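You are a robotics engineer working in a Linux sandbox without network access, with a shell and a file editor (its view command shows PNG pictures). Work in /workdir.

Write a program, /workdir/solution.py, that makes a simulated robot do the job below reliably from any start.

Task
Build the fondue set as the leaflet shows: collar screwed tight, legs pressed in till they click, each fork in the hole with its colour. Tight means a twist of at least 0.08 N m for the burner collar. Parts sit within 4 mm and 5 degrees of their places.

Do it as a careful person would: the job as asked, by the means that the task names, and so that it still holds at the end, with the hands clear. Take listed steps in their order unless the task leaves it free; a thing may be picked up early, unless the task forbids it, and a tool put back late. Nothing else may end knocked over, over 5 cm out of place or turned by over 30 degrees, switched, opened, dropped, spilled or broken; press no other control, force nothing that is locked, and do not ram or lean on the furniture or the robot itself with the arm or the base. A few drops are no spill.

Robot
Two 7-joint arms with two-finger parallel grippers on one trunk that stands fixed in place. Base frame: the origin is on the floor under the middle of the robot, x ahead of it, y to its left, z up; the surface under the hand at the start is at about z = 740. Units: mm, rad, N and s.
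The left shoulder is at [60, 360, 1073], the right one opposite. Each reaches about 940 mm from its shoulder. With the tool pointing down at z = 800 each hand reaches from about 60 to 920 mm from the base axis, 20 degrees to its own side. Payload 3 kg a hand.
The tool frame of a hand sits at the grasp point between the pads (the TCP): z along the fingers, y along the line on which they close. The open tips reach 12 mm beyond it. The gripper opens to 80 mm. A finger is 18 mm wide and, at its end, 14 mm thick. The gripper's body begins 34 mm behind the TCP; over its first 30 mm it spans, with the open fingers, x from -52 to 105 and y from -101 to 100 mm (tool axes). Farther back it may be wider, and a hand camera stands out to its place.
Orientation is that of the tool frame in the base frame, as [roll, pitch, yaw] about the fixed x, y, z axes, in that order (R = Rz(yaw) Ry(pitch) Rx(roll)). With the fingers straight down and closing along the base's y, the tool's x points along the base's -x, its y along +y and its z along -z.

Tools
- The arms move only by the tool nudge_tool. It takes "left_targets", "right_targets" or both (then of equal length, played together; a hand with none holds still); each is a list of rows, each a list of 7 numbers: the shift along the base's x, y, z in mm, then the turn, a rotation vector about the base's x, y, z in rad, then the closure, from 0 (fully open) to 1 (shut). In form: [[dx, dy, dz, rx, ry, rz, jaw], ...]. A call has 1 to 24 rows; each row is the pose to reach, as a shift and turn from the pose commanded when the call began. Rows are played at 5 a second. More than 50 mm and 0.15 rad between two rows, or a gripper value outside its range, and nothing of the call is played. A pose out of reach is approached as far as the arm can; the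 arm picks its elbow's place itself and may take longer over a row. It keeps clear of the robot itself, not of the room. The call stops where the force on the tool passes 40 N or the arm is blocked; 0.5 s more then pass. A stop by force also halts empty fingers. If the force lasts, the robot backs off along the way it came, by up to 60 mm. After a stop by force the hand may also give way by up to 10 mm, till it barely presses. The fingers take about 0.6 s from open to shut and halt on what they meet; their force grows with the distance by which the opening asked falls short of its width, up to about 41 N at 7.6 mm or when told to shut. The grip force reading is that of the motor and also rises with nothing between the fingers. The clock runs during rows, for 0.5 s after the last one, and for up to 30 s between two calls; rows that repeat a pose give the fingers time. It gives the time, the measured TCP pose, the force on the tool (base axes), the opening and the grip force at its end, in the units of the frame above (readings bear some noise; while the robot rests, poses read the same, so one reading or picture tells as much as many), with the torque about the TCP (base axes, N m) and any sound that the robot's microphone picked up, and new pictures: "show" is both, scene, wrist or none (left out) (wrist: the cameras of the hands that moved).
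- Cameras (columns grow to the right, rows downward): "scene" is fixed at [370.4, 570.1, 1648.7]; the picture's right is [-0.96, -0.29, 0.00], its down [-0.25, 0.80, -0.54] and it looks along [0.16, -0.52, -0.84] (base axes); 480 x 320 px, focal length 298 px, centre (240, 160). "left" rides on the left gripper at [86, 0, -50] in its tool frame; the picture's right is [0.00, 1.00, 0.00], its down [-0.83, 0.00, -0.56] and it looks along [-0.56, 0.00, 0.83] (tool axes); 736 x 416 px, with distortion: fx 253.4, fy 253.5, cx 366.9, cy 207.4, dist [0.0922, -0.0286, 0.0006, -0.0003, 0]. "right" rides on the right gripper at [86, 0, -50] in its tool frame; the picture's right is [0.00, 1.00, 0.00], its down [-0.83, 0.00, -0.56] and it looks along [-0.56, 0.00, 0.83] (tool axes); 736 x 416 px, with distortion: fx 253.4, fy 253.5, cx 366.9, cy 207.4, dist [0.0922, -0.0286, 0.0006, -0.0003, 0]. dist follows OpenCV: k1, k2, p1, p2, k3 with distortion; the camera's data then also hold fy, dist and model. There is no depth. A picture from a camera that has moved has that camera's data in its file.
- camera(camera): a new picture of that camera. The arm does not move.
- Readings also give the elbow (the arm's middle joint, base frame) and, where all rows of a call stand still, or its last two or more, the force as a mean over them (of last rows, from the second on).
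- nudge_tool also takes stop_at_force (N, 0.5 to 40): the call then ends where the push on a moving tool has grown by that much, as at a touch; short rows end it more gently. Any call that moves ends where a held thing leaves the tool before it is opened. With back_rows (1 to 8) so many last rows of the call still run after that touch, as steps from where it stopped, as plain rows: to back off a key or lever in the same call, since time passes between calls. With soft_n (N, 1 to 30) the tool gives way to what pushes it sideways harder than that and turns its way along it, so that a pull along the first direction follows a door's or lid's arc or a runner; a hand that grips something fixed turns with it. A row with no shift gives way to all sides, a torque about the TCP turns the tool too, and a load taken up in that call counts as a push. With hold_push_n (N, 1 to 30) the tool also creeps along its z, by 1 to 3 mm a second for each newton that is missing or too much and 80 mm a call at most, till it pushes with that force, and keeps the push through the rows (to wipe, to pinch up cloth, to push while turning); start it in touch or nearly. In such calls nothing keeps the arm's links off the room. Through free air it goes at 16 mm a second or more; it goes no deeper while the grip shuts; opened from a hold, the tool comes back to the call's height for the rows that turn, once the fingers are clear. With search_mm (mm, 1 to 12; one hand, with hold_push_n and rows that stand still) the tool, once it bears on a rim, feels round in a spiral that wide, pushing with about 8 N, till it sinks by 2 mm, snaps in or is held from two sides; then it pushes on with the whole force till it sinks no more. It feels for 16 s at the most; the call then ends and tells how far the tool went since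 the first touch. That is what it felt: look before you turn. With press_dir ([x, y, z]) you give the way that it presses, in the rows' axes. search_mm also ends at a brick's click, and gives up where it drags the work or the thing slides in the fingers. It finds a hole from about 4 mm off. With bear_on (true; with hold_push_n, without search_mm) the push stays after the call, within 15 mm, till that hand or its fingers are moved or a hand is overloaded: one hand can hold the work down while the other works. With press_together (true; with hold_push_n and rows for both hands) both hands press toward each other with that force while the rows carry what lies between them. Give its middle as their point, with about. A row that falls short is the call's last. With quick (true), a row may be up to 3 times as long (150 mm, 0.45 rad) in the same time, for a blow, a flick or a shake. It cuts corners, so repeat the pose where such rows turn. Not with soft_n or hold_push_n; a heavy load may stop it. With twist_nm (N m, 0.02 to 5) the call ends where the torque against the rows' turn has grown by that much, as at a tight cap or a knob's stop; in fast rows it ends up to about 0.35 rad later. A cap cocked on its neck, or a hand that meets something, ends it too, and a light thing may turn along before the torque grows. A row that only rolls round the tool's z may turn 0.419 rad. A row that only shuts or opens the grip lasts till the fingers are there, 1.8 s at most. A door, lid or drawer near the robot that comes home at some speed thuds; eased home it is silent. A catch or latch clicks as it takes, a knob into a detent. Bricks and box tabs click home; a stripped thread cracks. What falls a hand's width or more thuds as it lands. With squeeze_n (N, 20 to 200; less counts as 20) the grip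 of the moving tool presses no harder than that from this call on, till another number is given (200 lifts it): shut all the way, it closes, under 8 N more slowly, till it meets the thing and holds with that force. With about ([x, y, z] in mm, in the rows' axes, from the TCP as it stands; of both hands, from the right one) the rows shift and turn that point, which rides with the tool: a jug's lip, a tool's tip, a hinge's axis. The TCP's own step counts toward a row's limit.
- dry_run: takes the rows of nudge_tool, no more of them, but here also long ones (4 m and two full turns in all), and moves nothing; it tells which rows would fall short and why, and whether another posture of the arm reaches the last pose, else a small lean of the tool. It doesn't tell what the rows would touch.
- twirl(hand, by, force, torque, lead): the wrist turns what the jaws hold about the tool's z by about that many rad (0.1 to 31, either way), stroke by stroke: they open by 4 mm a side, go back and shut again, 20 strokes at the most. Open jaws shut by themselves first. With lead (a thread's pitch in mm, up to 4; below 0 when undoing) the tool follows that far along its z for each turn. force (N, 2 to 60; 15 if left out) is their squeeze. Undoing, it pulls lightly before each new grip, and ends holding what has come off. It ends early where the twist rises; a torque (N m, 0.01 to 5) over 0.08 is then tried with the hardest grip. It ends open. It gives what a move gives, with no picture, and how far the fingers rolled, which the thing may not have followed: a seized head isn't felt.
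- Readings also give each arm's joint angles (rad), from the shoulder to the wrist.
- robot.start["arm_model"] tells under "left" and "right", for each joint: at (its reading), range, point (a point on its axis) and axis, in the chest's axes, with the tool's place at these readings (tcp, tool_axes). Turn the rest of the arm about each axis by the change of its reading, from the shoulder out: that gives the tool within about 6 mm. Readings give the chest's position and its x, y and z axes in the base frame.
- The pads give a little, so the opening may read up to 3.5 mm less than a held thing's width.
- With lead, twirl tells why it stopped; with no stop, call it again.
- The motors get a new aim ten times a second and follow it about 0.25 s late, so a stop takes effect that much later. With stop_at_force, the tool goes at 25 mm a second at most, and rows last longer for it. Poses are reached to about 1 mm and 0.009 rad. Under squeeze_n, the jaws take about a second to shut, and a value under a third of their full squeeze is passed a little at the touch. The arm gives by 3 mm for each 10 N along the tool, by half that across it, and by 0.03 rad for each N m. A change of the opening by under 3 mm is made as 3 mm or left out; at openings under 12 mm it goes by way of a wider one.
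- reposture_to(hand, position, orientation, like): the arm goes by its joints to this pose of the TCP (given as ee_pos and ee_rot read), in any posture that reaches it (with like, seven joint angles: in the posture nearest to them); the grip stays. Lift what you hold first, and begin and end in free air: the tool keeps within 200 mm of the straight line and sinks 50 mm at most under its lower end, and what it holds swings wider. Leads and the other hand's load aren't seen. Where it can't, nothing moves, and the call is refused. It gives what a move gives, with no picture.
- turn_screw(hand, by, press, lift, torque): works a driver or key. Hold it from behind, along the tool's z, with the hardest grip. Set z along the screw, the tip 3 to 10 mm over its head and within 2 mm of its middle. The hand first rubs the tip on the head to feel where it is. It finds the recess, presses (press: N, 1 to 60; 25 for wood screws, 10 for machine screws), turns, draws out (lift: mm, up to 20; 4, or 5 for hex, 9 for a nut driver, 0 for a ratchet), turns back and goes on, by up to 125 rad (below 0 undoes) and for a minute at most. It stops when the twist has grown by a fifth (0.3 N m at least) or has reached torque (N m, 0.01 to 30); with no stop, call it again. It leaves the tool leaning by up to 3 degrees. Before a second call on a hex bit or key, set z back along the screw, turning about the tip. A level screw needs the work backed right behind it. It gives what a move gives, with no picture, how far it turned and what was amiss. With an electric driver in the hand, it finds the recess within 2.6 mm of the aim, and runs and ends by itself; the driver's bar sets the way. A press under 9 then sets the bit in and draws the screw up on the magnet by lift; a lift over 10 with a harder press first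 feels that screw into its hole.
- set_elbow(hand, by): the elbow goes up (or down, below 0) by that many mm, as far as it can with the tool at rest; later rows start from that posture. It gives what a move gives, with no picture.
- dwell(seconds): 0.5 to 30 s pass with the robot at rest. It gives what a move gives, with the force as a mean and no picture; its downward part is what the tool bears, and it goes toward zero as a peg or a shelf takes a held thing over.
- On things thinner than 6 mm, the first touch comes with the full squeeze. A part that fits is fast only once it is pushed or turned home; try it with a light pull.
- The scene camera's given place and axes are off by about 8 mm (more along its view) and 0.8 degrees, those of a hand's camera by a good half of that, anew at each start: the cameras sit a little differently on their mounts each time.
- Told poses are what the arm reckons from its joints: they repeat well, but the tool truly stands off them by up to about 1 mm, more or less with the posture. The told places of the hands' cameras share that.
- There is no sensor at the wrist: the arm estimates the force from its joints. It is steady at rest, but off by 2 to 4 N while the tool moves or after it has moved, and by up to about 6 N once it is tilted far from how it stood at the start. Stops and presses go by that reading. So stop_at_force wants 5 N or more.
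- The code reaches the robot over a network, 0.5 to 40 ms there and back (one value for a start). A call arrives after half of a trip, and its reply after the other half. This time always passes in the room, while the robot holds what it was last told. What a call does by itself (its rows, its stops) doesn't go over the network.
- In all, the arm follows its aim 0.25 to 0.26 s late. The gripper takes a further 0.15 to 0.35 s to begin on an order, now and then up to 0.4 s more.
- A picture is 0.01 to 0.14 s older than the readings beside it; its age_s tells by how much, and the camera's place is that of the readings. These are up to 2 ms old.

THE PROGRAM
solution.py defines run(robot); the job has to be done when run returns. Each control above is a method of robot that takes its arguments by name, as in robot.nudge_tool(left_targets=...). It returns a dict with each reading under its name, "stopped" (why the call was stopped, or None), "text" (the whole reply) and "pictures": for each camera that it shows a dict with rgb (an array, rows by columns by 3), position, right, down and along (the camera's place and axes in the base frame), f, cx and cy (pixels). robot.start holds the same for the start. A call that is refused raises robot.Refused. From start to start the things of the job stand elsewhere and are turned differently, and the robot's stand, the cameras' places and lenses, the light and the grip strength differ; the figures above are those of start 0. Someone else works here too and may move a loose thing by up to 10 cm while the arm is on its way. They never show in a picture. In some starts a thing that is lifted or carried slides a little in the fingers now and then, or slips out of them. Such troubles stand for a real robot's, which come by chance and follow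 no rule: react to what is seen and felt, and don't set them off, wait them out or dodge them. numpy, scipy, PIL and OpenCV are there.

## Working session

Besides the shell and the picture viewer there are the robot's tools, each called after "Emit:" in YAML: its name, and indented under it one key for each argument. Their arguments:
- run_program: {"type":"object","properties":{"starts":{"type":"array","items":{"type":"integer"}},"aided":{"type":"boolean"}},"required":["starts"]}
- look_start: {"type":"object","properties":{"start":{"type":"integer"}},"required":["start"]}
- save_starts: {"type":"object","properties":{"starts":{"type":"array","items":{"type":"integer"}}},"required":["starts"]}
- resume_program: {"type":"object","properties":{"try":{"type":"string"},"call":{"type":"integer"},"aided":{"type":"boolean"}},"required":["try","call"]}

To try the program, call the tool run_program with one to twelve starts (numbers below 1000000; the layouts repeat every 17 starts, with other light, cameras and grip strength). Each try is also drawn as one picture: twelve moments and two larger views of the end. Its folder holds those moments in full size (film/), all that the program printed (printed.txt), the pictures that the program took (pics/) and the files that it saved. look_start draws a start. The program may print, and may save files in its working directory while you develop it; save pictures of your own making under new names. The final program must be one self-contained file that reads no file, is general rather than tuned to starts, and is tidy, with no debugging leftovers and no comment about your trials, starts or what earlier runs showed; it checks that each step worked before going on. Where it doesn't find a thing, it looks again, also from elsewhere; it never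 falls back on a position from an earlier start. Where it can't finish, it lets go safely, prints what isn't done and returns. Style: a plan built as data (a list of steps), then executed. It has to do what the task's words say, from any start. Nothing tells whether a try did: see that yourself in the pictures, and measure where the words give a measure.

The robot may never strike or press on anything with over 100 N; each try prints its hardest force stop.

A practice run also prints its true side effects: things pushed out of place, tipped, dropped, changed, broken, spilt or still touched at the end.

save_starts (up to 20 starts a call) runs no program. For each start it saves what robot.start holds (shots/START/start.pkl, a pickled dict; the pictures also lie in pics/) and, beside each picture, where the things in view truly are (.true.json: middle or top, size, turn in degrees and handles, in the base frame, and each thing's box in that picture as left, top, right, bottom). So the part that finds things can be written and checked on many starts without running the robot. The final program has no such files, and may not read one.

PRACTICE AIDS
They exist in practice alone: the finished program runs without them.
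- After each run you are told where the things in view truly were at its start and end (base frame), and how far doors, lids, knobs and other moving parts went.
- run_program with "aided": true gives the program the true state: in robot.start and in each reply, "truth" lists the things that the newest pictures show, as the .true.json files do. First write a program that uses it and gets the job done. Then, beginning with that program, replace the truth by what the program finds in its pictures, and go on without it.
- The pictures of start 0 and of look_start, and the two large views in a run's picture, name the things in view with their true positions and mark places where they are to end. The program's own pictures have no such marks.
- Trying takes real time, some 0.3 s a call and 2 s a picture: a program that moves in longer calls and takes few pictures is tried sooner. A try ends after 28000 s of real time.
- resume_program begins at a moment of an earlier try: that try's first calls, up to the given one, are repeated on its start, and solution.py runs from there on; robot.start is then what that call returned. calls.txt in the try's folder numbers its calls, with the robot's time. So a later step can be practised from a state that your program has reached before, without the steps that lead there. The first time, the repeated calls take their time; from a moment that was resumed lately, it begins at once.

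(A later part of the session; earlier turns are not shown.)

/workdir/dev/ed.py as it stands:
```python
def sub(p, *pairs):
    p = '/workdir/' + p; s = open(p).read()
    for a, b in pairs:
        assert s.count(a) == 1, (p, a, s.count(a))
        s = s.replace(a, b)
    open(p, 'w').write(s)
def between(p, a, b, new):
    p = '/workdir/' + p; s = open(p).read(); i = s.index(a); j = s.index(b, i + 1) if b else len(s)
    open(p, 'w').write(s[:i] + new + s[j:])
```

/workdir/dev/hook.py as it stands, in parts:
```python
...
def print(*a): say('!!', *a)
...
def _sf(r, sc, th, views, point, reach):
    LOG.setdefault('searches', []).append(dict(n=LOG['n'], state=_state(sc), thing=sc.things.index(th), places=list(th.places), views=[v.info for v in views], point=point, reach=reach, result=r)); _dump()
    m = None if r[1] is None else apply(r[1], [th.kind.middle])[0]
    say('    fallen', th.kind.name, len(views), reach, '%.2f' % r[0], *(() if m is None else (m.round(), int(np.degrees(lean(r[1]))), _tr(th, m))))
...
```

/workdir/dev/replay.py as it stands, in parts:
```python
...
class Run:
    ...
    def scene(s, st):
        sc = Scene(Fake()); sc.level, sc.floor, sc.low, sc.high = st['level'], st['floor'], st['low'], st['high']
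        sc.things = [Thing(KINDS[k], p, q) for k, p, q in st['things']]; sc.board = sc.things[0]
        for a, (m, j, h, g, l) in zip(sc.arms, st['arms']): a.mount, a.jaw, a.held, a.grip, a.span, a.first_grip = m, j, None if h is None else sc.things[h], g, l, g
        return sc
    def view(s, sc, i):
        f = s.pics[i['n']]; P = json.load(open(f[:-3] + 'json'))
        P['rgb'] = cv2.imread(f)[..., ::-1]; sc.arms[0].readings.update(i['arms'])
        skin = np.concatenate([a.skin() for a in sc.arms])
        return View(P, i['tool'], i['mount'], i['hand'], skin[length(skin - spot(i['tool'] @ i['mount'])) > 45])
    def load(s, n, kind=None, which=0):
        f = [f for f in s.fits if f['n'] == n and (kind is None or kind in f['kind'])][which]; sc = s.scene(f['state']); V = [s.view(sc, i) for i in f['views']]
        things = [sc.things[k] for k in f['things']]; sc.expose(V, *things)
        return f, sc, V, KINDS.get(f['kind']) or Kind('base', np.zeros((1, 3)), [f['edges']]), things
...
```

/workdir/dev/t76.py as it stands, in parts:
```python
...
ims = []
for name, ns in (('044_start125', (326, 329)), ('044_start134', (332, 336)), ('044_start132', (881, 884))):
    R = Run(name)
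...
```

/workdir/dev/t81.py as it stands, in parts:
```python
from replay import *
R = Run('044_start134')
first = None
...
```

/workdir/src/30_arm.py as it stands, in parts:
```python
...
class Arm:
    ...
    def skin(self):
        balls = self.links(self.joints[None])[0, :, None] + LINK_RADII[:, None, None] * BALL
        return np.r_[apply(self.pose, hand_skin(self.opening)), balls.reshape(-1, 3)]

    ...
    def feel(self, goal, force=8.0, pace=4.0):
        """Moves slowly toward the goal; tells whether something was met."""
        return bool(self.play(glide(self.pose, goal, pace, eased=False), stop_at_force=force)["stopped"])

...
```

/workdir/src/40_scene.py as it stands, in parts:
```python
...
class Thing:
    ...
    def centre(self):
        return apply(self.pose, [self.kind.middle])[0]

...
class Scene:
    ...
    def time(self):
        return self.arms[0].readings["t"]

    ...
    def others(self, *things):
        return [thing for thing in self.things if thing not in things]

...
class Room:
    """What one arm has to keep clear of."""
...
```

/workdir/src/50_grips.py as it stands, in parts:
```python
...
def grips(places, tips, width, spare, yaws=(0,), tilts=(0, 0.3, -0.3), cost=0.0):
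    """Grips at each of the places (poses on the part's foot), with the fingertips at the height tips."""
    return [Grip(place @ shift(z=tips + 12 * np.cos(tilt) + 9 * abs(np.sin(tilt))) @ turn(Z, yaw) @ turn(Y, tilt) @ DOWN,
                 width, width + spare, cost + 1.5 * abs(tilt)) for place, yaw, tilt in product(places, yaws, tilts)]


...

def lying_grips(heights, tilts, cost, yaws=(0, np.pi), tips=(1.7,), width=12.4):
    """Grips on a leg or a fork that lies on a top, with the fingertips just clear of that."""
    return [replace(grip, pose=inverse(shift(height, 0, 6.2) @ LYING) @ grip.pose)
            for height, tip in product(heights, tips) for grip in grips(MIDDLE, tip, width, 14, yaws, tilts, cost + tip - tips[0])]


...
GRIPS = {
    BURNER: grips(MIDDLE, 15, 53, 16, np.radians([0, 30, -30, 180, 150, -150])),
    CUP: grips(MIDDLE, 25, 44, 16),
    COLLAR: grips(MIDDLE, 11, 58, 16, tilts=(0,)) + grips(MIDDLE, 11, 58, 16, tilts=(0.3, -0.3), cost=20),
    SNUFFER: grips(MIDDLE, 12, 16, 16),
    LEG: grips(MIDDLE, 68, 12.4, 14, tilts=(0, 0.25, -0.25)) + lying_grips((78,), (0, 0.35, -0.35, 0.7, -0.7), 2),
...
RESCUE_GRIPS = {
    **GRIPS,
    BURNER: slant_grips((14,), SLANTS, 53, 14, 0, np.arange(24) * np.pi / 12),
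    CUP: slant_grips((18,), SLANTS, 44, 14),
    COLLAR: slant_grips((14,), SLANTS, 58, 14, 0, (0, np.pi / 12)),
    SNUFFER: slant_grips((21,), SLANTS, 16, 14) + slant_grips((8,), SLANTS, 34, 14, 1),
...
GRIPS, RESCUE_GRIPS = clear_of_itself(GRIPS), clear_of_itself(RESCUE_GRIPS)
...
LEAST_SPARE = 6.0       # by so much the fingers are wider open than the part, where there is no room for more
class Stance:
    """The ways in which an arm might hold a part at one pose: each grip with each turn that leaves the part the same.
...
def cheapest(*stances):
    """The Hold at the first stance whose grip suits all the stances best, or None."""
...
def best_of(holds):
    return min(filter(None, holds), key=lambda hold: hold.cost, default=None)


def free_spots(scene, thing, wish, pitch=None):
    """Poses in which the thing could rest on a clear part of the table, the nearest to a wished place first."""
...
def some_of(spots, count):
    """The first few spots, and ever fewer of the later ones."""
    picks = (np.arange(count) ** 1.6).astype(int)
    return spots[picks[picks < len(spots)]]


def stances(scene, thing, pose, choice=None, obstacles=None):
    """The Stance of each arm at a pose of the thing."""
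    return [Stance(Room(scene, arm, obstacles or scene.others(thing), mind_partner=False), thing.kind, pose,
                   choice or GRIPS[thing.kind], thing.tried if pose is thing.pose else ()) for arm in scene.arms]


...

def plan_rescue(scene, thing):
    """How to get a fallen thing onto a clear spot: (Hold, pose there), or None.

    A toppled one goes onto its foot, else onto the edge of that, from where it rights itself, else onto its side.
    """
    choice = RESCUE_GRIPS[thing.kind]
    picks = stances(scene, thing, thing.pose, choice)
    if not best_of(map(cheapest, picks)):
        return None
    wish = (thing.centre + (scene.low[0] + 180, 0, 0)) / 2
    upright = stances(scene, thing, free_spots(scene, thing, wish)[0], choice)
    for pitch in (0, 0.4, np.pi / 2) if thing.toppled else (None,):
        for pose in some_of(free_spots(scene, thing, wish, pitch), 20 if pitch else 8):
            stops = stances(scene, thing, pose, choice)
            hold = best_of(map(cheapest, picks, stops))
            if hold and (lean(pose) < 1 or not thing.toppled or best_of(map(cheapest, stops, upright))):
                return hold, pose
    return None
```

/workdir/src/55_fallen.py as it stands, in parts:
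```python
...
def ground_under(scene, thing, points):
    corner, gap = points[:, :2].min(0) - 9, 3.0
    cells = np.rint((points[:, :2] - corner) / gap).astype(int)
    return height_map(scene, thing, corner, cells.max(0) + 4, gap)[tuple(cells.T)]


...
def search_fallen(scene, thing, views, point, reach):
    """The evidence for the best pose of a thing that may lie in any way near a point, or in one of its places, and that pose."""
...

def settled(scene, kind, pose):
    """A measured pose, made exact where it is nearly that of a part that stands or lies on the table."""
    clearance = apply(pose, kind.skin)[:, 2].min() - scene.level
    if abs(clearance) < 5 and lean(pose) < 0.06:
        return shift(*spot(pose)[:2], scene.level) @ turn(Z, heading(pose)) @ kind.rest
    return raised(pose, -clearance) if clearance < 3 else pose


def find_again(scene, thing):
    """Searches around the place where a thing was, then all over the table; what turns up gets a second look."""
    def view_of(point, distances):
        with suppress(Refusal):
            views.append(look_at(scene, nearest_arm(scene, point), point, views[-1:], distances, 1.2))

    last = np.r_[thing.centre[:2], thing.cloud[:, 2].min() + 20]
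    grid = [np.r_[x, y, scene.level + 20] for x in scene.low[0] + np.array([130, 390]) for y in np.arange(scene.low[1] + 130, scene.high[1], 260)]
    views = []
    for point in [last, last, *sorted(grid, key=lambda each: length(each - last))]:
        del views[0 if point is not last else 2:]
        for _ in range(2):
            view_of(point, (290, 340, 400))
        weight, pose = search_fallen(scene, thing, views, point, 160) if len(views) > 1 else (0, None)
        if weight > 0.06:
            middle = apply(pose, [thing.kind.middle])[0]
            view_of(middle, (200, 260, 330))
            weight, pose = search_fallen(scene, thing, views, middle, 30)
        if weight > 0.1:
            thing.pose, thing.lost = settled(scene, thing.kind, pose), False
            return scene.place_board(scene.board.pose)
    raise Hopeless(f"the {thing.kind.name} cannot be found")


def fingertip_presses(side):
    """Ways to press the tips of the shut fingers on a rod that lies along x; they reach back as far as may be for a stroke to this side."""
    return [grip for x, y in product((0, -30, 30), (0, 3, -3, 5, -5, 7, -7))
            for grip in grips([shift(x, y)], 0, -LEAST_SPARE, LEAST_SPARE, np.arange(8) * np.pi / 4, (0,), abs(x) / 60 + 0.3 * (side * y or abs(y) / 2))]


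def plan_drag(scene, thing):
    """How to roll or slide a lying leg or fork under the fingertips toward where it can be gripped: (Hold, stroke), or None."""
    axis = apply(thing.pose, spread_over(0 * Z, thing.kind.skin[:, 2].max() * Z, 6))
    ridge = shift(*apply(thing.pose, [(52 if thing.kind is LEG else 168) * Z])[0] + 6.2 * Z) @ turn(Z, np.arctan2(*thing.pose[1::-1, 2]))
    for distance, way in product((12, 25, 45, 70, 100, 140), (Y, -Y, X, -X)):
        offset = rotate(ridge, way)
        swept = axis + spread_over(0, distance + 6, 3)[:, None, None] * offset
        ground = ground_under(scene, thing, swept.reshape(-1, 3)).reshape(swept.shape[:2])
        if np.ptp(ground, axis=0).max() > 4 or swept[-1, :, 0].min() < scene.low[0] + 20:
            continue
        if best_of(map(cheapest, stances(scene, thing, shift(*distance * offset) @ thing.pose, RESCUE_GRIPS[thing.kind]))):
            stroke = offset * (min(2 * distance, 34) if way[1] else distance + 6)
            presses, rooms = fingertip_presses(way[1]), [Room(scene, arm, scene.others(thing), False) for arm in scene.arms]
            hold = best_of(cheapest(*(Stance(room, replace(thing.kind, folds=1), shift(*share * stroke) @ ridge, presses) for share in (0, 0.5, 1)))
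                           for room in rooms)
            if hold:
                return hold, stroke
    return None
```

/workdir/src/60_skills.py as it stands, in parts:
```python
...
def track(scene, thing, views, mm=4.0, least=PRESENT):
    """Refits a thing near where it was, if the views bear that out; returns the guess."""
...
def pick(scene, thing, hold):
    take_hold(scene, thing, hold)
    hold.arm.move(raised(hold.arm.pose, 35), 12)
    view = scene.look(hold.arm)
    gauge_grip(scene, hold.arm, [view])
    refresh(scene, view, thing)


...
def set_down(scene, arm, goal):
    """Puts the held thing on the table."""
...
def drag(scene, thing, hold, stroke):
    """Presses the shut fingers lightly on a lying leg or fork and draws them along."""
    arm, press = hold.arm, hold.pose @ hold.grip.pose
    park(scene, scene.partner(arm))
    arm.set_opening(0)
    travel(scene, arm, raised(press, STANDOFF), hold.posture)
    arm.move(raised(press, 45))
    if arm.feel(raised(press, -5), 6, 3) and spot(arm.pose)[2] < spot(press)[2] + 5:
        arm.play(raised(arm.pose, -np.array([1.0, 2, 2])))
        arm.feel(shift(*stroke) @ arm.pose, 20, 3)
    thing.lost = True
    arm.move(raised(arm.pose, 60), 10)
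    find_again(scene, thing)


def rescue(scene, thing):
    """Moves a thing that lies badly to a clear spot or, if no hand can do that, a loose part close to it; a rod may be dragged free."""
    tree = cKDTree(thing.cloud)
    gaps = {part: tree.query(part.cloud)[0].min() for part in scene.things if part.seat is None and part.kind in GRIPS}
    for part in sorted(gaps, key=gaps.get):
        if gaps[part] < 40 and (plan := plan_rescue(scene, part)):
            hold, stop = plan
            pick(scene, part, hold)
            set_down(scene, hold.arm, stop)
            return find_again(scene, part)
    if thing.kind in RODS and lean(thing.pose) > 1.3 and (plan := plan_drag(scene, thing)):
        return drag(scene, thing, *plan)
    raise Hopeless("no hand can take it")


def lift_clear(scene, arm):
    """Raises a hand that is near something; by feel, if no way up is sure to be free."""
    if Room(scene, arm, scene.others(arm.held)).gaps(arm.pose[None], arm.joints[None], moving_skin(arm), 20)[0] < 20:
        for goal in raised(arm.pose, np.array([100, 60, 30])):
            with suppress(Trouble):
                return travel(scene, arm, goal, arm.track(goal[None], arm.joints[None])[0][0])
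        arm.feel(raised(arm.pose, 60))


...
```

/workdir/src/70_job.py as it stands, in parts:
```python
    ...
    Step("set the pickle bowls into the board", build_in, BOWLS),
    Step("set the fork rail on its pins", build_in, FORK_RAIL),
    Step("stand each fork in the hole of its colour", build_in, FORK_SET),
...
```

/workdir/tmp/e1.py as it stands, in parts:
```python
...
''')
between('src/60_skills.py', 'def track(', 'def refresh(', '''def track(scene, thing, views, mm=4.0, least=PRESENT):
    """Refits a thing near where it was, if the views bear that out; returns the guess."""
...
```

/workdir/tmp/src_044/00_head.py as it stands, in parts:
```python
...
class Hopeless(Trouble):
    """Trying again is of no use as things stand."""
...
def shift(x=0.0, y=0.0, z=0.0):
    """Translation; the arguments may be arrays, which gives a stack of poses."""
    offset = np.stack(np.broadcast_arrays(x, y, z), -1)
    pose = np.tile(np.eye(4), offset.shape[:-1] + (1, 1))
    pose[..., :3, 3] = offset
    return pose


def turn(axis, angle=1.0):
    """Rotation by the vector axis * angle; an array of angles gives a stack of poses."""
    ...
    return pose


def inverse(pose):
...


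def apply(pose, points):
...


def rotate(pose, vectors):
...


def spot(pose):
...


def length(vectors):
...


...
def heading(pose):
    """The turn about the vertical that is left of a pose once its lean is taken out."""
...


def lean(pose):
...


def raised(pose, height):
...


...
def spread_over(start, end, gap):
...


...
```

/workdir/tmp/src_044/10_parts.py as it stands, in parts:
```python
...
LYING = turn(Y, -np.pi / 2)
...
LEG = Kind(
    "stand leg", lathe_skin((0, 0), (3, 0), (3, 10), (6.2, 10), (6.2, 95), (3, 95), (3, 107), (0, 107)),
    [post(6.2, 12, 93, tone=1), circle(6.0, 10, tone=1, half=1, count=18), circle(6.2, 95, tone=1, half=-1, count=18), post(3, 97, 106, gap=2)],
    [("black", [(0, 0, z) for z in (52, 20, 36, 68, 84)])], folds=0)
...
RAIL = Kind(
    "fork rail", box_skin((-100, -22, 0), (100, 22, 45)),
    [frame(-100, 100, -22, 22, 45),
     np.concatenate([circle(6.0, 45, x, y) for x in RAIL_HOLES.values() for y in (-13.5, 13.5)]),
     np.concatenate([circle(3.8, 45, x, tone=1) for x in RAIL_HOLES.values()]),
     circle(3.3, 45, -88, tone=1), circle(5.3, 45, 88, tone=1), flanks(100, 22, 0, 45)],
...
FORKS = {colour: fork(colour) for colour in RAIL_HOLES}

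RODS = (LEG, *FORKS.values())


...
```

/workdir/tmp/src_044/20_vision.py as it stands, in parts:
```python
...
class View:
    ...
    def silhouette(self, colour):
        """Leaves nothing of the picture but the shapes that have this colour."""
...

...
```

```bash
cd /workdir; for s in 136 137 138 139; do echo == $s; grep -E '!!|drag|found again|stop_at_force|END|Error' runs/045_start$s/log.txt | cut -c1-200; done
```

```text
== 136
[69] !! FAILED it is not where it was
[97]    r {'stop_at_force': 6} [ 580.1 -241.3  757.2] F [-1.4 -0.5  0.1] op 10.6 | stopped in row 6 
[109] !! PLACED green fork at board [ 671. -212.  747.]
[122]   found again green fork [ 674.  -212.2  749.4] lean 87 board [   3. -182.  -16.] (3.4, [674.0, -212.0, 746.0], 90)
[134] !! FAILED it slipped out of the fingers
[148] !! FAILED it is not where it was
[156] END rss=324 t=324 real=350
== 137
[89]    r {'stop_at_force': 6} [ 608.6 -199.6  752.7] F [-1.3  0.3  0.6] op 11.7 | stopped in row 6 
[101] !! PLACED stand leg at board [ 584. -173.  746.]
[114]   found again stand leg [ 582.6 -174.6  747.9] lean 88 board [  23. -184.  -18.] None
[114]   drag stand leg [ 582.6 -174.6  747.9] right stroke [  0. -34.   0.] in rod frame [-0. 34.  0.] press [ 0.  5. 12.] yaw -90
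[120]    r {'stop_at_force': 6} [ 584.6 -179.2  765.5] F [-0.9 -0.8  0.8] op 0.0 | stopped in row 17 
[175]   found again stand leg [ 584.  -182.9  746.9] lean 91 board [  25. -192.  -19.] None
[175]   drag stand leg [ 584.  -182.9  746.9] right stroke [ -1. -24.   0.] in rod frame [ -0. -24.   0.] press [ 0.  3. 12.] yaw 90
[183]    r {'stop_at_force': 6} [ 583.  -180.   765.2] F [-0.3 -0.5  0.4] op 0.0 | stopped in row 17 
[199]   found again stand leg [ 581.2 -193.6  747.6] lean 88 board [  22. -203.  -18.] None
[199] !! graspable after 2
[211] !! FAILED it lies the other way round
[241]    l {'stop_at_force': 6} [677.7 218.4 752.8] F [-1.8 -0.9  3.5] op 10.7 | stopped in row 6 
[252] !! PLACED green fork at board [586. 191. 746.]
[267]   found again green fork [584.7 194.3 747.6] lean 91 board [ 24. 185. -18.] (1.8, [585.0, 195.0, 746.0], 90)
[267] !! graspable after 0
[277] !! FAILED it slipped out of the fingers
[304]    r {'stop_at_force': 6} [ 699.1 -133.5  753.4] F [-1.4  0.7  0.4] op 11.7 | stopped in row 6 
[316] !! PLACED stand leg at board [ 672. -111.  746.]
[329]   found again stand leg [ 672.9 -110.8  746.5] lean 90 board [ 113. -120.  -19.] None
[329]   drag stand leg [ 672.9 -110.8  746.5] right stroke [34.  0.  0.] in rod frame [ 0. 34.  0.] press [ 0.  5. 12.] yaw 90
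[335]    r {'stop_at_force': 6} [ 678.1 -109.   765.5] F [-2.   0.6  0.9] op 0.0 | stopped in row 17 
[356]   found again stand leg [ 679.9 -109.2  746.3] lean 90 board [ 120. -118.  -19.] None
[376]    r {'stop_at_force': 6} [729.5  -1.8 775.1] F [-1.  -1.2  1.1] op 55.1 | stopped in row 6 
[397]   found again pickle bowl [730.3   0.1 761. ] lean 0 board [170.  -9.  -4.] (0.3, [730.0, 0.0, 761.0], 0)
[397]   drag stand leg [ 679.9 -109.2  746.3] right stroke [34. -0.  0.] in rod frame [ -0. -34.   0.] press [ 0.  0. 12.] yaw -90
[412]    r {'stop_at_force': 6} [ 680.6 -110.9  765.5] F [-2.2  0.3  0. ] op 0.0 | stopped in row 17 
[430]   found again stand leg [ 691.4 -111.   746.3] lean 90 board [ 132. -120.  -19.] None
[430]   drag stand leg [ 691.4 -111.   746.3] right stroke [24. -0.  0.] in rod frame [ 0. 24.  0.] press [ 0. -7. 12.] yaw 90
[440]    r {'stop_at_force': 6} [ 684.9 -109.6  765.5] F [-0.7  0.1  0.5] op 0.0 | stopped in row 17 
[455]   found again stand leg [ 698.1 -107.9  746.8] lean 89 board [ 139. -117.  -19.] None
[455] !! graspable after 4
[463] !! FAILED it lies the other way round
[471] END rss=344 t=1068 real=1213
== 138
[78]    l {'stop_at_force': 6} [662.3 217.5 753.9] F [-0.7  0.4  0.5] op 11.3 | stopped in row 7 
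[89] !! PLACED stand leg at board [687. 190. 746.]
[101]   found again stand leg [687.6 190.  745.9] lean 90 board [ 26. 182. -19.] (198.7, [498.0, 215.0, 800.0], 0)
[101]   drag stand leg [687.6 190.  745.9] left stroke [ 0. 34.  0.] in rod frame [ -0. -34.   0.] press [ 0. -7. 12.] yaw 90
[105]    l {'stop_at_force': 6} [689.5 196.6 764.9] F [ 0.1  2.  -0.1] op 0.0 | stopped in row 17 
[120]   found again stand leg [687.  196.7 745.9] lean 90 board [ 25. 189. -19.] None
[120]   drag stand leg [687.  196.7 745.9] left stroke [ 0. 34.  0.] in rod frame [ -0. -34.   0.] press [ 0.  0. 12.] yaw 90
[126]    l {'stop_at_force': 6} [688.6 196.3 765. ] F [ 0.7  0.8 -0.2] op 0.0 | stopped in row 17 
[145]   found again stand leg [688.8 210.8 745.8] lean 90 board [ 27. 203. -19.] (198.4, [498.0, 215.0, 800.0], 0)
[145] !! graspable after 2
[154] !! FAILED it lies the other way round
[182]    l {'stop_at_force': 6} [ 567.2 -200.8  755. ] F [-0.1 -0.1  0.9] op 10.6 | stopped in row 7 
[201] !! PLACED green fork at board [ 660. -174.  746.]
[215]   found again green fork [ 663.3 -175.5  745.5] lean 89 board [   3. -184.  -20.] (1.0, [664.0, -175.0, 746.0], 90)
[231]    r {'stop_at_force': 6} [ 504.  -173.3  762. ] F [ 1.6 -0.9 -2.2] op 44.3 | stopped in row 6 
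[247]   found again fuel cup [ 504.7 -175.1  756. ] lean 0 board [-155. -184.   -9.] (1.3, [506.0, -175.0, 756.0], 0)
[263]    r {'stop_at_force': 6} [ 504.  -174.2  762.3] F [ 2.1 -1.3 -1.4] op 44.5 | stopped in row 6 
[279]   found again fuel cup [ 503.9 -174.2  756. ] lean 0 board [-156. -183.   -9.] (2.2, [506.0, -175.0, 756.0], 0)
[294]    r {'stop_at_force': 6} [ 504.  -173.7  761.8] F [ 1.5 -1.5 -2.9] op 44.5 | stopped in row 7 
[310]   found again fuel cup [ 504.1 -173.9  756. ] lean 0 board [-156. -183.   -9.] (2.2, [506.0, -175.0, 756.0], 0)
[325]    r {'stop_at_force': 6} [ 503.9 -173.9  762.3] F [ 1.6 -0.8 -1.6] op 44.5 | stopped in row 6 
[341]   found again fuel cup [ 504.7 -174.7  757.4] lean 4 board [-155. -184.   -8.] (1.6, [505.0, -174.0, 756.0], 0)
[365]    r {'stop_at_force': 6} [ 503.4 -177.2  763. ] F [-0.5  0.8  2. ] op 43.9 | stopped in row 6 
[383]   found again fuel cup [ 504.7 -172.2  756. ] lean 0 board [-155. -181.   -9.] (1.5, [506.0, -173.0, 756.0], 0)
[398]    r {'stop_at_force': 6} [ 504.2 -173.1  762.3] F [ 2.1 -1.4 -1.4] op 44.1 | stopped in row 6 
[414]   found again fuel cup [ 505.2 -175.   757.7] lean 5 board [-155. -184.   -7.] (2.1, [506.0, -174.0, 756.0], 0)
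[414] !! no place
[418] END rss=324 t=983 real=1154
== 139
[96] !! FAILED it is not where it was
[137] !! PLACED green fork at board [638. -18. 747.]
[162]   found again green fork [636.4 -15.7 746.3] lean 90 board [-26. 184. -19.] (1.7, [638.0, -16.0, 746.0], 90)
[162]   drag green fork [636.4 -15.7 746.3] left stroke [ 1. 34.  0.] in rod frame [ 0. 34.  0.] press [ 0.  7. 12.] yaw -90
[178]    l {'stop_at_force': 6} [697.5 -10.8 763.9] F [ 1.3 -1.3 -0.7] op 0.0 | stopped in row 17 
[199]   found again green fork [636.7 -12.  747.2] lean 90 board [-26. 188. -18.] (2.6, [639.0, -12.0, 746.0], 90)
[199]   drag green fork [636.7 -12.  747.2] right stroke [ 1. 24.  0.] in rod frame [-0. 24.  0.] press [ 0.  3. 12.] yaw 90
[203]    r {'stop_at_force': 6} [696.9 -10.3 763.8] F [-0.2  0.1  0.9] op 0.0 | stopped in row 17 
[225]   found again green fork [638.2  -1.5 746.2] lean 89 board [-24. 198. -19.] (1.8, [640.0, -2.0, 746.0], 90)
[225] !! graspable after 2
[267]   found again green fork [470.4 175.8 748.3] lean 91 board [-193.  375.  -17.] (2.4, [470.0, 176.0, 746.0], 90)
[297]    r {'stop_at_force': 6} [ 801.  -296.5  754.8] F [-0.8 -0.4 -0.4] op 11.4 | stopped in row 6 
[308] !! PLACED stand leg at board [ 774. -320.  746.]
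[321]   found again stand leg [ 777.3 -310.2  746.4] lean 90 board [ 115. -110.  -19.] None
[321]   drag stand leg [ 777.3 -310.2  746.4] right stroke [34.  0.  0.] in rod frame [  0. -34.   0.] press [ 0. -3. 12.] yaw -90
[327]    r {'stop_at_force': 6} [ 780.9 -311.9  764.7] F [ 0.5  0.8 -1.5] op 0.0 | stopped in row 17 
[346]   found again stand leg [ 781.2 -320.7  749.6] lean 90 board [ 119. -121.  -16.] None
[364]    r {'stop_at_force': 6} [ 680.3 -455.4  765.8] F [-0.5 -0.2 -0.1] op 16.0 | stopped in row 6 
[378]   found again snuffer [ 681.4 -455.7  753. ] lean 0 board [  19. -256.  -13.] (0.7, [682.0, -456.0, 753.0], 0)
[378]   drag stand leg [ 779.7 -320.7  749.2] right stroke [34.  0.  0.] in rod frame [-0. 34.  0.] press [ 0.  3. 12.] yaw 90
[394]   found again stand leg [ 780.8 -322.5  746.3] lean 90 board [ 119. -122.  -19.] None
[394]   drag stand leg [ 780.8 -322.5  746.3] right stroke [34.  0.  0.] in rod frame [ 0. 34.  0.] press [ 0.  0. 12.] yaw 90
[398]    r {'stop_at_force': 6} [ 782.  -321.1  764.8] F [-1.4 -0.3 -0.1] op 0.0 | stopped in row 17 
[412]   found again stand leg [ 791.4 -319.6  750.3] lean 90 board [ 129. -120.  -15.] None
[412]   drag stand leg [ 791.4 -319.6  750.3] right stroke [24.  0.  0.] in rod frame [  0. -24.   0.] press [ 0.  7. 12.] yaw -90
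[430]   found again stand leg [ 792.4 -322.9  747. ] lean 89 board [ 130. -123.  -18.] None
[430]   drag stand leg [ 792.4 -322.9  747. ] right stroke [24.  0.  0.] in rod frame [-0. 24.  0.] press [ 0. -7. 12.] yaw 90
[436]    r {'stop_at_force': 6} [ 786.4 -321.4  764.9] F [-1.2 -0.1 -0.4] op 0.0 | stopped in row 17 
[453]   found again stand leg [ 812.9 -321.9  746.8] lean 89 board [ 151. -122.  -19.] None
[459] END rss=404 t=1065 real=1163
```

```bash
cd /workdir; grep -v '    fit' runs/045_start136/log.txt | awk -F'[][]' '$2>=109 && $2<=134' | cut -c1-260;  grep -v '    fit' runs/045_start137/log.txt | awk -F'[][]' '$2>=267 && $2<=277 || $2>=120 && $2<=175' | cut -c1-260; python3 - <<'E'
import pickle
for r, a, b in (('136', 128, 135), ('137', 272, 278)):
    L = pickle.load(open(f'/workdir/runs/045_start{r}/log.pkl', 'rb'))
    for n in range(a, b):
        if n in L['reads']: print(n, {k: v for k, v in L['reads'][n].items() if 'opening' in k or 'gripper' in k or 'ee_pos' in k})
E
```

```text
[109] !! PLACED green fork at board [ 671. -212.  747.]
[118]     fallen green fork 2 160 0.30 [ 674. -211.  745.] 85 (1.4, [674.0, -212.0, 746.0], 90)
[122]     fallen green fork 3 30 0.31 [ 674. -212.  748.] 86 (1.6, [674.0, -212.0, 746.0], 90)
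[122]   found again green fork [ 674.  -212.2  749.4] lean 87 board [   3. -182.  -16.] (3.4, [674.0, -212.0, 746.0], 90)
[122]   rescue green fork
[122]   rescue green fork
[122]   rescue burner bowl
[122]   pick right [ 495. -261.  753.] cost 0.4 grip [-1.  1. 18.] z [ 0.26 -0.26 -0.93] q [ 0.22  0.17  0.    2.51 -0.88  0.46 -1.17]
[132]   picked: op 52.0 F [-0.4  0.2  0.9] M [-0.02 -0.07  0.15]
[133]    r {} [ 523.9 -265.1  792.3] F [-1.9  0.  -0.7] op 0.0 | stopped in row 5 (right hand): the held thing left the tool; the commanded pose is now the measured one
[134] !! FAILED it slipped out of the fingers
[120]    r {'stop_at_force': 6} [ 584.6 -179.2  765.5] F [-0.9 -0.8  0.8] op 0.0 | stopped in row 17 
[132]     fallen stand leg 2 160 0.10 [709. -36. 796.] 129 None
[137]     fallen stand leg 3 30 0.01 [722. -22. 784.] 47 None
[144]     fallen stand leg 4 160 0.09 [ 584. -182.  743.] 90 None
[153]     fallen stand leg 5 30 0.09 [ 583. -182.  744.] 91 None
[167]     fallen stand leg 2 160 0.20 [ 566. -177.  760.] 71 None
[175]     fallen stand leg 3 30 0.17 [ 584. -183.  743.] 90 None
[175]   found again stand leg [ 584.  -182.9  746.9] lean 91 board [  25. -192.  -19.] None
[175]   rescue stand leg
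[175]   rescue stand leg
[175]   drag stand leg [ 584.  -182.9  746.9] right stroke [ -1. -24.   0.] in rod frame [ -0. -24.   0.] press [ 0.  3. 12.] yaw 90
[267]     fallen green fork 3 30 0.18 [585. 194. 746.] 90 (0.9, [585.0, 195.0, 746.0], 90)
[267]   found again green fork [584.7 194.3 747.6] lean 91 board [ 24. 185. -18.] (1.8, [585.0, 195.0, 746.0], 90)
[267]   rescue green fork
[267] !! graspable after 0
[267]   rescue green fork
[267]   pick left [585. 194. 748.] cost 2.0 grip [  7.   0. 206.] z [-1.  0. -0.] q [ 0.27  0.58 -0.    1.83  0.01  0.75  0.21]
[275]   picked: op 10.5 F [-0.7 -0.3  0.9] M [ 0.21 -0.01  0.09]
[276]    l {} [682.6 188.5 789. ] F [-1.2  0.1  0.2] op 0.0 | stopped in row 6 (left hand): the held thing left the tool; the commanded pose is now the measured one
[277] !! FAILED it slipped out of the fingers
128 {'left_ee_pos': [370.2, 620.5, 1100.7], 'left_opening': 26.3, 'left_gripper_force': 0.1, 'right_ee_pos': [522.7, -265.2, 790.3], 'right_opening': 67.0, 'right_gripper_force': 0.2}
130 {'left_ee_pos': [370.2, 620.4, 1100.8], 'left_opening': 26.3, 'left_gripper_force': 0.0, 'right_ee_pos': [523.4, -265.1, 758.4], 'right_opening': 67.0, 'right_gripper_force': 0.1}
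132 {'left_ee_pos': [370.2, 620.4, 1100.7], 'left_opening': 26.3, 'left_gripper_force': 0.1, 'right_ee_pos': [523.3, -265.1, 758.4], 'right_opening': 52.0, 'right_gripper_force': 33.4}
133 {'left_ee_pos': [370.3, 620.4, 1100.7], 'left_opening': 26.3, 'left_gripper_force': 0.0, 'right_ee_pos': [523.9, -265.1, 792.3], 'right_opening': 0.0, 'right_gripper_force': 0.0}
134 {'left_ee_pos': [370.3, 620.4, 1100.7], 'left_opening': 26.3, 'left_gripper_force': 0.0, 'right_ee_pos': [523.9, -265.1, 792.3], 'right_opening': 0.0, 'right_gripper_force': 25.7}
273 {'left_ee_pos': [682.1, 188.0, 753.1], 'left_opening': 26.7, 'left_gripper_force': 0.1, 'right_ee_pos': [369.6, -505.0, 1100.1], 'right_opening': 18.2, 'right_gripper_force': 0.1}
275 {'left_ee_pos': [682.2, 188.7, 753.5], 'left_opening': 10.5, 'left_gripper_force': 43.0, 'right_ee_pos': [369.6, -505.0, 1100.1], 'right_opening': 18.2, 'right_gripper_force': 0.1}
276 {'left_ee_pos': [682.6, 188.5, 789.0], 'left_opening': 0.0, 'left_gripper_force': 32.8, 'right_ee_pos': [369.6, -505.0, 1100.1], 'right_opening': 18.2, 'right_gripper_force': 0.1}
277 {'left_ee_pos': [682.6, 188.5, 789.0], 'left_opening': 0.0, 'left_gripper_force': 32.9, 'right_ee_pos': [369.6, -505.0, 1100.1], 'right_opening': 18.2, 'right_gripper_force': 0.1}
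```

```bash
cd /workdir/dev; python3 - <<'E'
from ed import *
between('src/55_fallen.py', 'def settled', 'def find_again', '''def bed(kind, pose):
    """A level frame under the middle of the thick part of a lying rod, with x along it, and the rod's pose if it lay flat on that."""
    middle = kind.skin[length(kind.skin[:, :2]) > 5].mean(0)
    frame_ = shift(*apply(pose, [middle])[0] - ROD_RADIUS * Z) @ turn(Z, np.arctan2(pose[1, 2], pose[0, 2]))
    return frame_, raised(frame_, ROD_RADIUS) @ turn(Y, np.pi / 2) @ shift(*-middle)


def spine(kind, pose):
    return apply(pose, spread_over(0 * Z, kind.skin[:, 2].max() * Z, 4))


def settled(scene, thing, pose):
    """A measured pose, made exact where it is nearly that of a part that stands on the table or of a rod that lies flat."""
    kind = thing.kind
    if kind in RODS and abs(pose[2, 2]) < 0.15:
        frame_, flat = bed(kind, pose)
        ground = ground_under(scene, thing, np.r_[[spot(frame_)], spine(kind, pose)])
        if ground[0] > ground.max() - 2 and abs(ground[0] - spot(frame_)[2]) < 6:
            return raised(flat, ground[0] - spot(frame_)[2])
    clearance = apply(pose, kind.skin)[:, 2].min() - scene.level
    if abs(clearance) < 5 and lean(pose) < 0.06:
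        return shift(*spot(pose)[:2], scene.level) @ turn(Z, heading(pose)) @ kind.rest
    return raised(pose, -clearance) if clearance < 3 else pose


''')
sub('src/55_fallen.py',
('''            thing.pose, thing.lost = settled(scene, thing.kind, pose), False
''', '''            thing.pose, thing.lost = settled(scene, thing, pose), False
            if thing.kind in RODS:
                track(scene, thing, views, 2)
'''))
between('src/55_fallen.py', 'def fingertip_presses', None, '''def fingertip_presses(side):
    """Ways to press the tips of the shut fingers on a rod in its bed; for rolling it to one side they had best reach far back."""
    return [grip for x, y in product((0, -30, 30), (0, 3, -3, 5, -5, 7, -7))
            for grip in grips([shift(x, y)], 2 * ROD_RADIUS, -LEAST_SPARE, LEAST_SPARE, np.arange(8) * np.pi / 4, (0,),
                              abs(x) / 60 + 0.3 * (side * y if side else abs(y) / 2))]


def plan_drag(scene, rod_):
    """How to roll or slide a lying leg or fork, under the fingertips, toward where it can be gripped: (Hold, stroke), or None."""
    frame_, rooms = bed(rod_.kind, rod_.pose)[0], [Room(scene, arm, scene.others(rod_), False) for arm in scene.arms]
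    for distance, way in product((12, 25, 45, 70, 100, 140), (Y, -Y, X, -X)):
        offset = rotate(frame_, way)
        swept = spine(rod_.kind, rod_.pose) + spread_over(0, distance + 6, 3)[:, None, None] * offset
        ground = ground_under(scene, rod_, swept.reshape(-1, 3)).reshape(swept.shape[:2])
        if np.ptp(ground, axis=0).max() > 4 or swept[-1, :, 0].min() < scene.low[0] + 20:
            continue
        if best_of(map(cheapest, stances(scene, rod_, shift(*distance * offset) @ rod_.pose, RESCUE_GRIPS[rod_.kind]))):
            stroke, presses = offset * (min(2 * distance, 34) if way[1] else distance + 6), fingertip_presses(way[1])
            marks = shift(*np.outer((0, 0.5, 1), stroke).T) @ frame_
            if hold := best_of(cheapest(*(Stance(room, replace(rod_.kind, folds=1), mark, presses) for mark in marks)) for room in rooms):
                return hold, stroke
    return None
''')
sub('src/10_parts.py', ('''RODS = (LEG, *FORKS.values())
''', '''RODS, ROD_RADIUS = (LEG, *FORKS.values()), 6.2
'''))
sub('src/50_grips.py',
('tips=(1.7,), width=12.4):', 'tips=(1.7,), width=2 * ROD_RADIUS):'), ('inverse(shift(height, 0, 6.2) @ LYING)', 'inverse(shift(height, 0, ROD_RADIUS) @ LYING)'),
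('''def plan_rescue(scene, thing):
    """How to get a fallen thing onto a clear spot: (Hold, pose there), or None.
''', '''def plan_rescue(scene, thing, least=0):
    """How to get a fallen thing onto a clear spot at least so far off: (Hold, pose there), or None.
'''),
('''        for pose in some_of(free_spots(scene, thing, wish, pitch), 20 if pitch else 8):
''', '''        spots = free_spots(scene, thing, wish, pitch)
        for pose in some_of(spots[length(spot(spots) - thing.centre) > least], 20 if pitch else 8):
'''))
between('src/60_skills.py', 'def rescue', 'def lift_clear', '''def rescue(scene, thing):
    """Moves a thing that lies badly to a clear spot. If no hand can do that, it is dragged, or a loose part close to it is moved."""
    tree = cKDTree(thing.cloud)
    gaps = {part: tree.query(part.cloud)[0].min() for part in scene.things if part.seat is None and part.kind in GRIPS}
    for part in sorted(gaps, key=gaps.get):
        if gaps[part] < 45 and (plan := plan_rescue(scene, part, 0 if part is thing else 130)):
            hold, stop = plan
            pick(scene, part, hold)
            set_down(scene, hold.arm, stop)
            return find_again(scene, part)
        if part is thing and thing.kind in RODS and abs(thing.pose[2, 2]) < 0.2 and (plan := plan_drag(scene, thing)):
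            return drag(scene, thing, *plan)
    raise Hopeless("no hand can take it")


''')
sub('src/60_skills.py', ('if arm.feel(raised(press, -5), 6, 3)', 'if arm.feel(raised(press, -9), 6, 3)'))
E
cat > t84.py <<'E'
from replay import *
import lib
for name in ('045_start136', '045_start137', '045_start138', '045_start139', '044_start134', '044_start132'):
    R = Run(name)
    for s in R.log['searches']:
        sc = R.scene(s['state']); th = sc.things[s['thing']]
        if s['reach'] == 30 and s['result'][0] > 0.1 and th.kind in RODS:
            V = [R.view(sc, i) for i in s['views']]
            raw = apply(s['result'][1], [th.kind.middle])[0]
            if th.kind is LEG:
                for v in V: v.shades; v.silhouette('soot')
            th.pose = settled(sc, th, s['result'][1]); c = th.centre
            g = track(sc, th, V, 2)
            tr = [t['centre'] for k, v in R.log['truth'].items() if all(w in k for w in th.kind.name.split()) for n, t in v if s['n'] - 3 < n <= s['n'] and length(np.subtract(t['centre'], c)) < 20]
            print(name[-3:], s['n'], th.kind.name, raw.round(1), c.round(1), th.centre.round(1), '%.2f' % (g.merit or 0), round(np.degrees(lean(th.pose))), tr[-1:])
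            if name.startswith('044'):
                p = plan_rescue(sc, th); print('   rescue', p and (spot(p[0].grip.pose), p[0].cost))
                p = plan_drag(sc, th); print('   drag', p and (spot(p[0].grip.pose), p[1]))
E
python3 t84.py
```

```text
136 122 green fork [ 674.  -212.2  747.6] [ 674.1 -212.2  746.4] [ 674.4 -212.4  746.2] 0.70 90 [[674.0, -212.0, 746.0]]
137 114 stand leg [ 582.6 -174.6  748.7] [ 582.6 -174.6  746.2] [ 583.2 -173.9  746.4] 0.65 90 []
137 175 stand leg [ 584.  -182.9  743.3] [ 584.  -182.9  746.2] [ 583.9 -182.   745.8] 0.52 90 []
137 199 stand leg [ 581.2 -193.6  748.5] [ 581.2 -193.6  746.2] [ 581.5 -192.8  746.5] 0.66 90 []
137 267 green fork [584.7 194.3 746.5] [584.7 194.3 746. ] [584.5 194.2 746. ] 0.59 90 [[585.0, 195.0, 746.0]]
137 329 stand leg [ 672.9 -110.8  745.1] [ 672.9 -110.8  746.2] [ 672.8 -111.1  745.8] 0.56 90 []
137 356 stand leg [ 679.9 -109.2  746.5] [ 679.9 -109.2  746.2] [ 679.5 -109.1  746.6] 0.51 90 []
137 430 stand leg [ 691.4 -111.   746.4] [ 691.4 -111.   746.2] [ 691.4 -111.2  746.3] 0.44 90 []
137 455 stand leg [ 698.1 -107.9  749. ] [ 698.1 -107.9  746.2] [ 698.9 -108.7  746.4] 0.58 90 []
138 101 stand leg [687.6 190.  744.5] [687.6 190.  745.7] [687.4 190.  745.2] 0.70 90 []
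138 120 stand leg [687.  196.7 747.4] [687.  196.7 745.7] [687.3 197.2 745.8] 0.50 90 []
138 145 stand leg [688.8 210.8 745.1] [688.8 210.8 745.7] [688.9 211.1 745.8] 0.58 90 []
138 215 green fork [ 663.3 -175.5  745.5] [ 663.3 -175.5  745.5] [ 663.4 -175.6  745.3] 0.68 90 [[664.0, -175.0, 746.0]]
139 162 green fork [636.4 -15.7 745.8] [636.4 -15.7 746. ] [636.3 -15.7 745.9] 0.63 90 [[638.0, -16.0, 746.0]]
139 199 green fork [636.7 -12.  747.3] [636.7 -12.  746. ] [636.9 -11.7 746.3] 0.69 90 [[639.0, -12.0, 746.0]]
139 225 green fork [638.2  -1.5 744.1] [638.2  -1.5 746. ] [638.1  -1.3 745.6] 0.63 90 [[640.0, -2.0, 746.0]]
139 267 green fork [470.4 175.8 746.8] [470.4 175.8 746. ] [469.9 175.7 745.8] 0.68 90 [[470.0, 176.0, 746.0]]
139 321 stand leg [ 777.3 -310.2  741.3] [ 777.3 -310.2  746.2] [ 778.2 -309.8  746.2] 0.54 90 []
139 346 stand leg [ 781.2 -320.7  749.6] [ 781.2 -320.7  746.2] [ 782.1 -321.4  746.7] 0.46 90 []
139 394 stand leg [ 780.8 -322.5  747.3] [ 780.8 -322.5  746.2] [ 781.1 -322.4  746.5] 0.58 90 []
139 412 stand leg [ 791.4 -319.6  750.3] [ 791.4 -319.6  746.2] [ 792.4 -320.   746.6] 0.55 90 []
139 430 stand leg [ 792.4 -322.9  747.9] [ 792.4 -322.9  746.2] [ 792.6 -322.8  746.4] 0.44 90 []
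139 453 stand leg [ 812.9 -321.9  745.8] [ 812.9 -321.9  746.2] [ 812.9 -322.   746.1] 0.43 90 []
134 336 stand leg [ 738.2 -139.3  772.9] [ 738.2 -139.3  772.5] [ 738.1 -139.5  772.6] 0.64 90 []
   rescue None
   drag (array([30. ,  0. , 24.4]), array([ -8.81, -15.7 ,   0.  ]))
132 594 purple fork [621.5 149.2 745.8] [621.5 149.2 747.3] [621.8 149.1 746.8] 0.69 90 [[623.0, 149.0, 746.0]]
   rescue (array([ 10.35,   0.  , 206.  ]), np.float64(2.107629648212015))
   drag (array([30. , -7. , 24.4]), array([  0.3, -24. ,   0. ]))
132 884 red fork [579.7 202.6 751.6] [579.7 202.6 753.2] [579.7 202.5 752.4] 0.64 90 [[579.0, 203.0, 751.0]]
   rescue (array([ 7.5,  0. , 65. ]), np.float64(4.621676510079406))
   drag None
```

```bash
cd /workdir/dev; cat > t85.py <<'E'
from replay import *
rows = []
for d in sorted(glob.glob('/workdir/runs/0[234]*')):
    if not os.path.exists(d + '/log.pkl'): continue
    if 'fallen fork rail' not in open(d + '/log.txt').read(): continue
    R = Run(os.path.basename(d))
    for s in R.log.get('searches', []):
        sc = R.scene(s['state']); th = sc.things[s['thing']]
        if th.kind is not RAIL: continue
        tr = [t for n, t in R.log['truth'].get('fork rail', []) if s['n'] - 12 < n <= s['n']]
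        if not tr or length(np.subtract(tr[-1]['centre'], s['point'])[:2]) > s['reach'] + 30: tr = None
        if d.endswith('040_start102') and s['n'] > 130: continue
        th.places = s['places']; V = [R.view(sc, i) for i in s['views']]; t0 = time.time()
        w, p = search_fallen(sc, th, V, s['point'], s['reach'])
        if p is not None and 'right_way_up' in globals(): p = right_way_up(V, p)
        print(d[-12:], s['n'], len(V), s['reach'], 'old %.2f new %.2f' % (s['result'][0], w), *(() if p is None else (apply(p, [RAIL.middle])[0].round(), round(np.degrees(lean(p))), round(np.degrees(np.arctan2(p[1, 0], p[0, 0])) - 90))), tr and (tr[-1]['centre'], tr[-1]['tilt'], tr[-1]['yaw']), round(time.time() - t0), flush=True)
E
timeout 570 python3 t85.py
```

```text
Traceback (most recent call last):
  File "/workdir/dev/t85.py", line 13, in <module>
    th.places = s['places']; V = [R.view(sc, i) for i in s['views']]; t0 = time.time()
                                  ~~~~~~^^^^^^^
  File "/workdir/dev/replay.py", line 19, in view
    f = s.pics[i['n']]; P = json.load(open(f[:-3] + 'json'))
        ~~~~~~^^^^^^^^
KeyError: 963
```

```bash
cd /workdir/dev; for d in $(grep -l 'fallen fork rail' ../runs/*/log.txt | sed 's/.log.txt//'); do echo $d $(ls $d/pics 2>/dev/null | wc -l); done; sed -i 's/        th.places = s/        if any(i["n"] not in R.pics for i in s["views"]): continue\n        th.places = s/' t85.py; timeout 570 python3 t85.py
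```

```text
../runs/025_start31 0
../runs/025_start32 0
../runs/037_start103 0
../runs/037_start104 0
../runs/038_start108 0
../runs/040_start102 0
../runs/040_start104 0
../runs/040_start109 0
../runs/043_start119 204
../runs/043_start123 224
043_start119 78 2 160 old 0.53 new 0.53 [818. 358. 763.] 0 -177 ([819.0, 358.0, 762.0], 0, -177.0) 14
043_start119 82 3 30 old 0.53 new 0.53 [819. 358. 763.] 0 -177 ([819.0, 358.0, 762.0], 0, -177.0) 4
043_start123 82 2 160 old 0.49 new 0.49 [828.  23. 763.] 0 -183 ([829.0, 25.0, 762.0], 0, 177.0) 12
043_start123 88 3 30 old 0.49 new 0.49 [828.  24. 763.] 0 -183 ([829.0, 25.0, 762.0], 0, 177.0) 5
```

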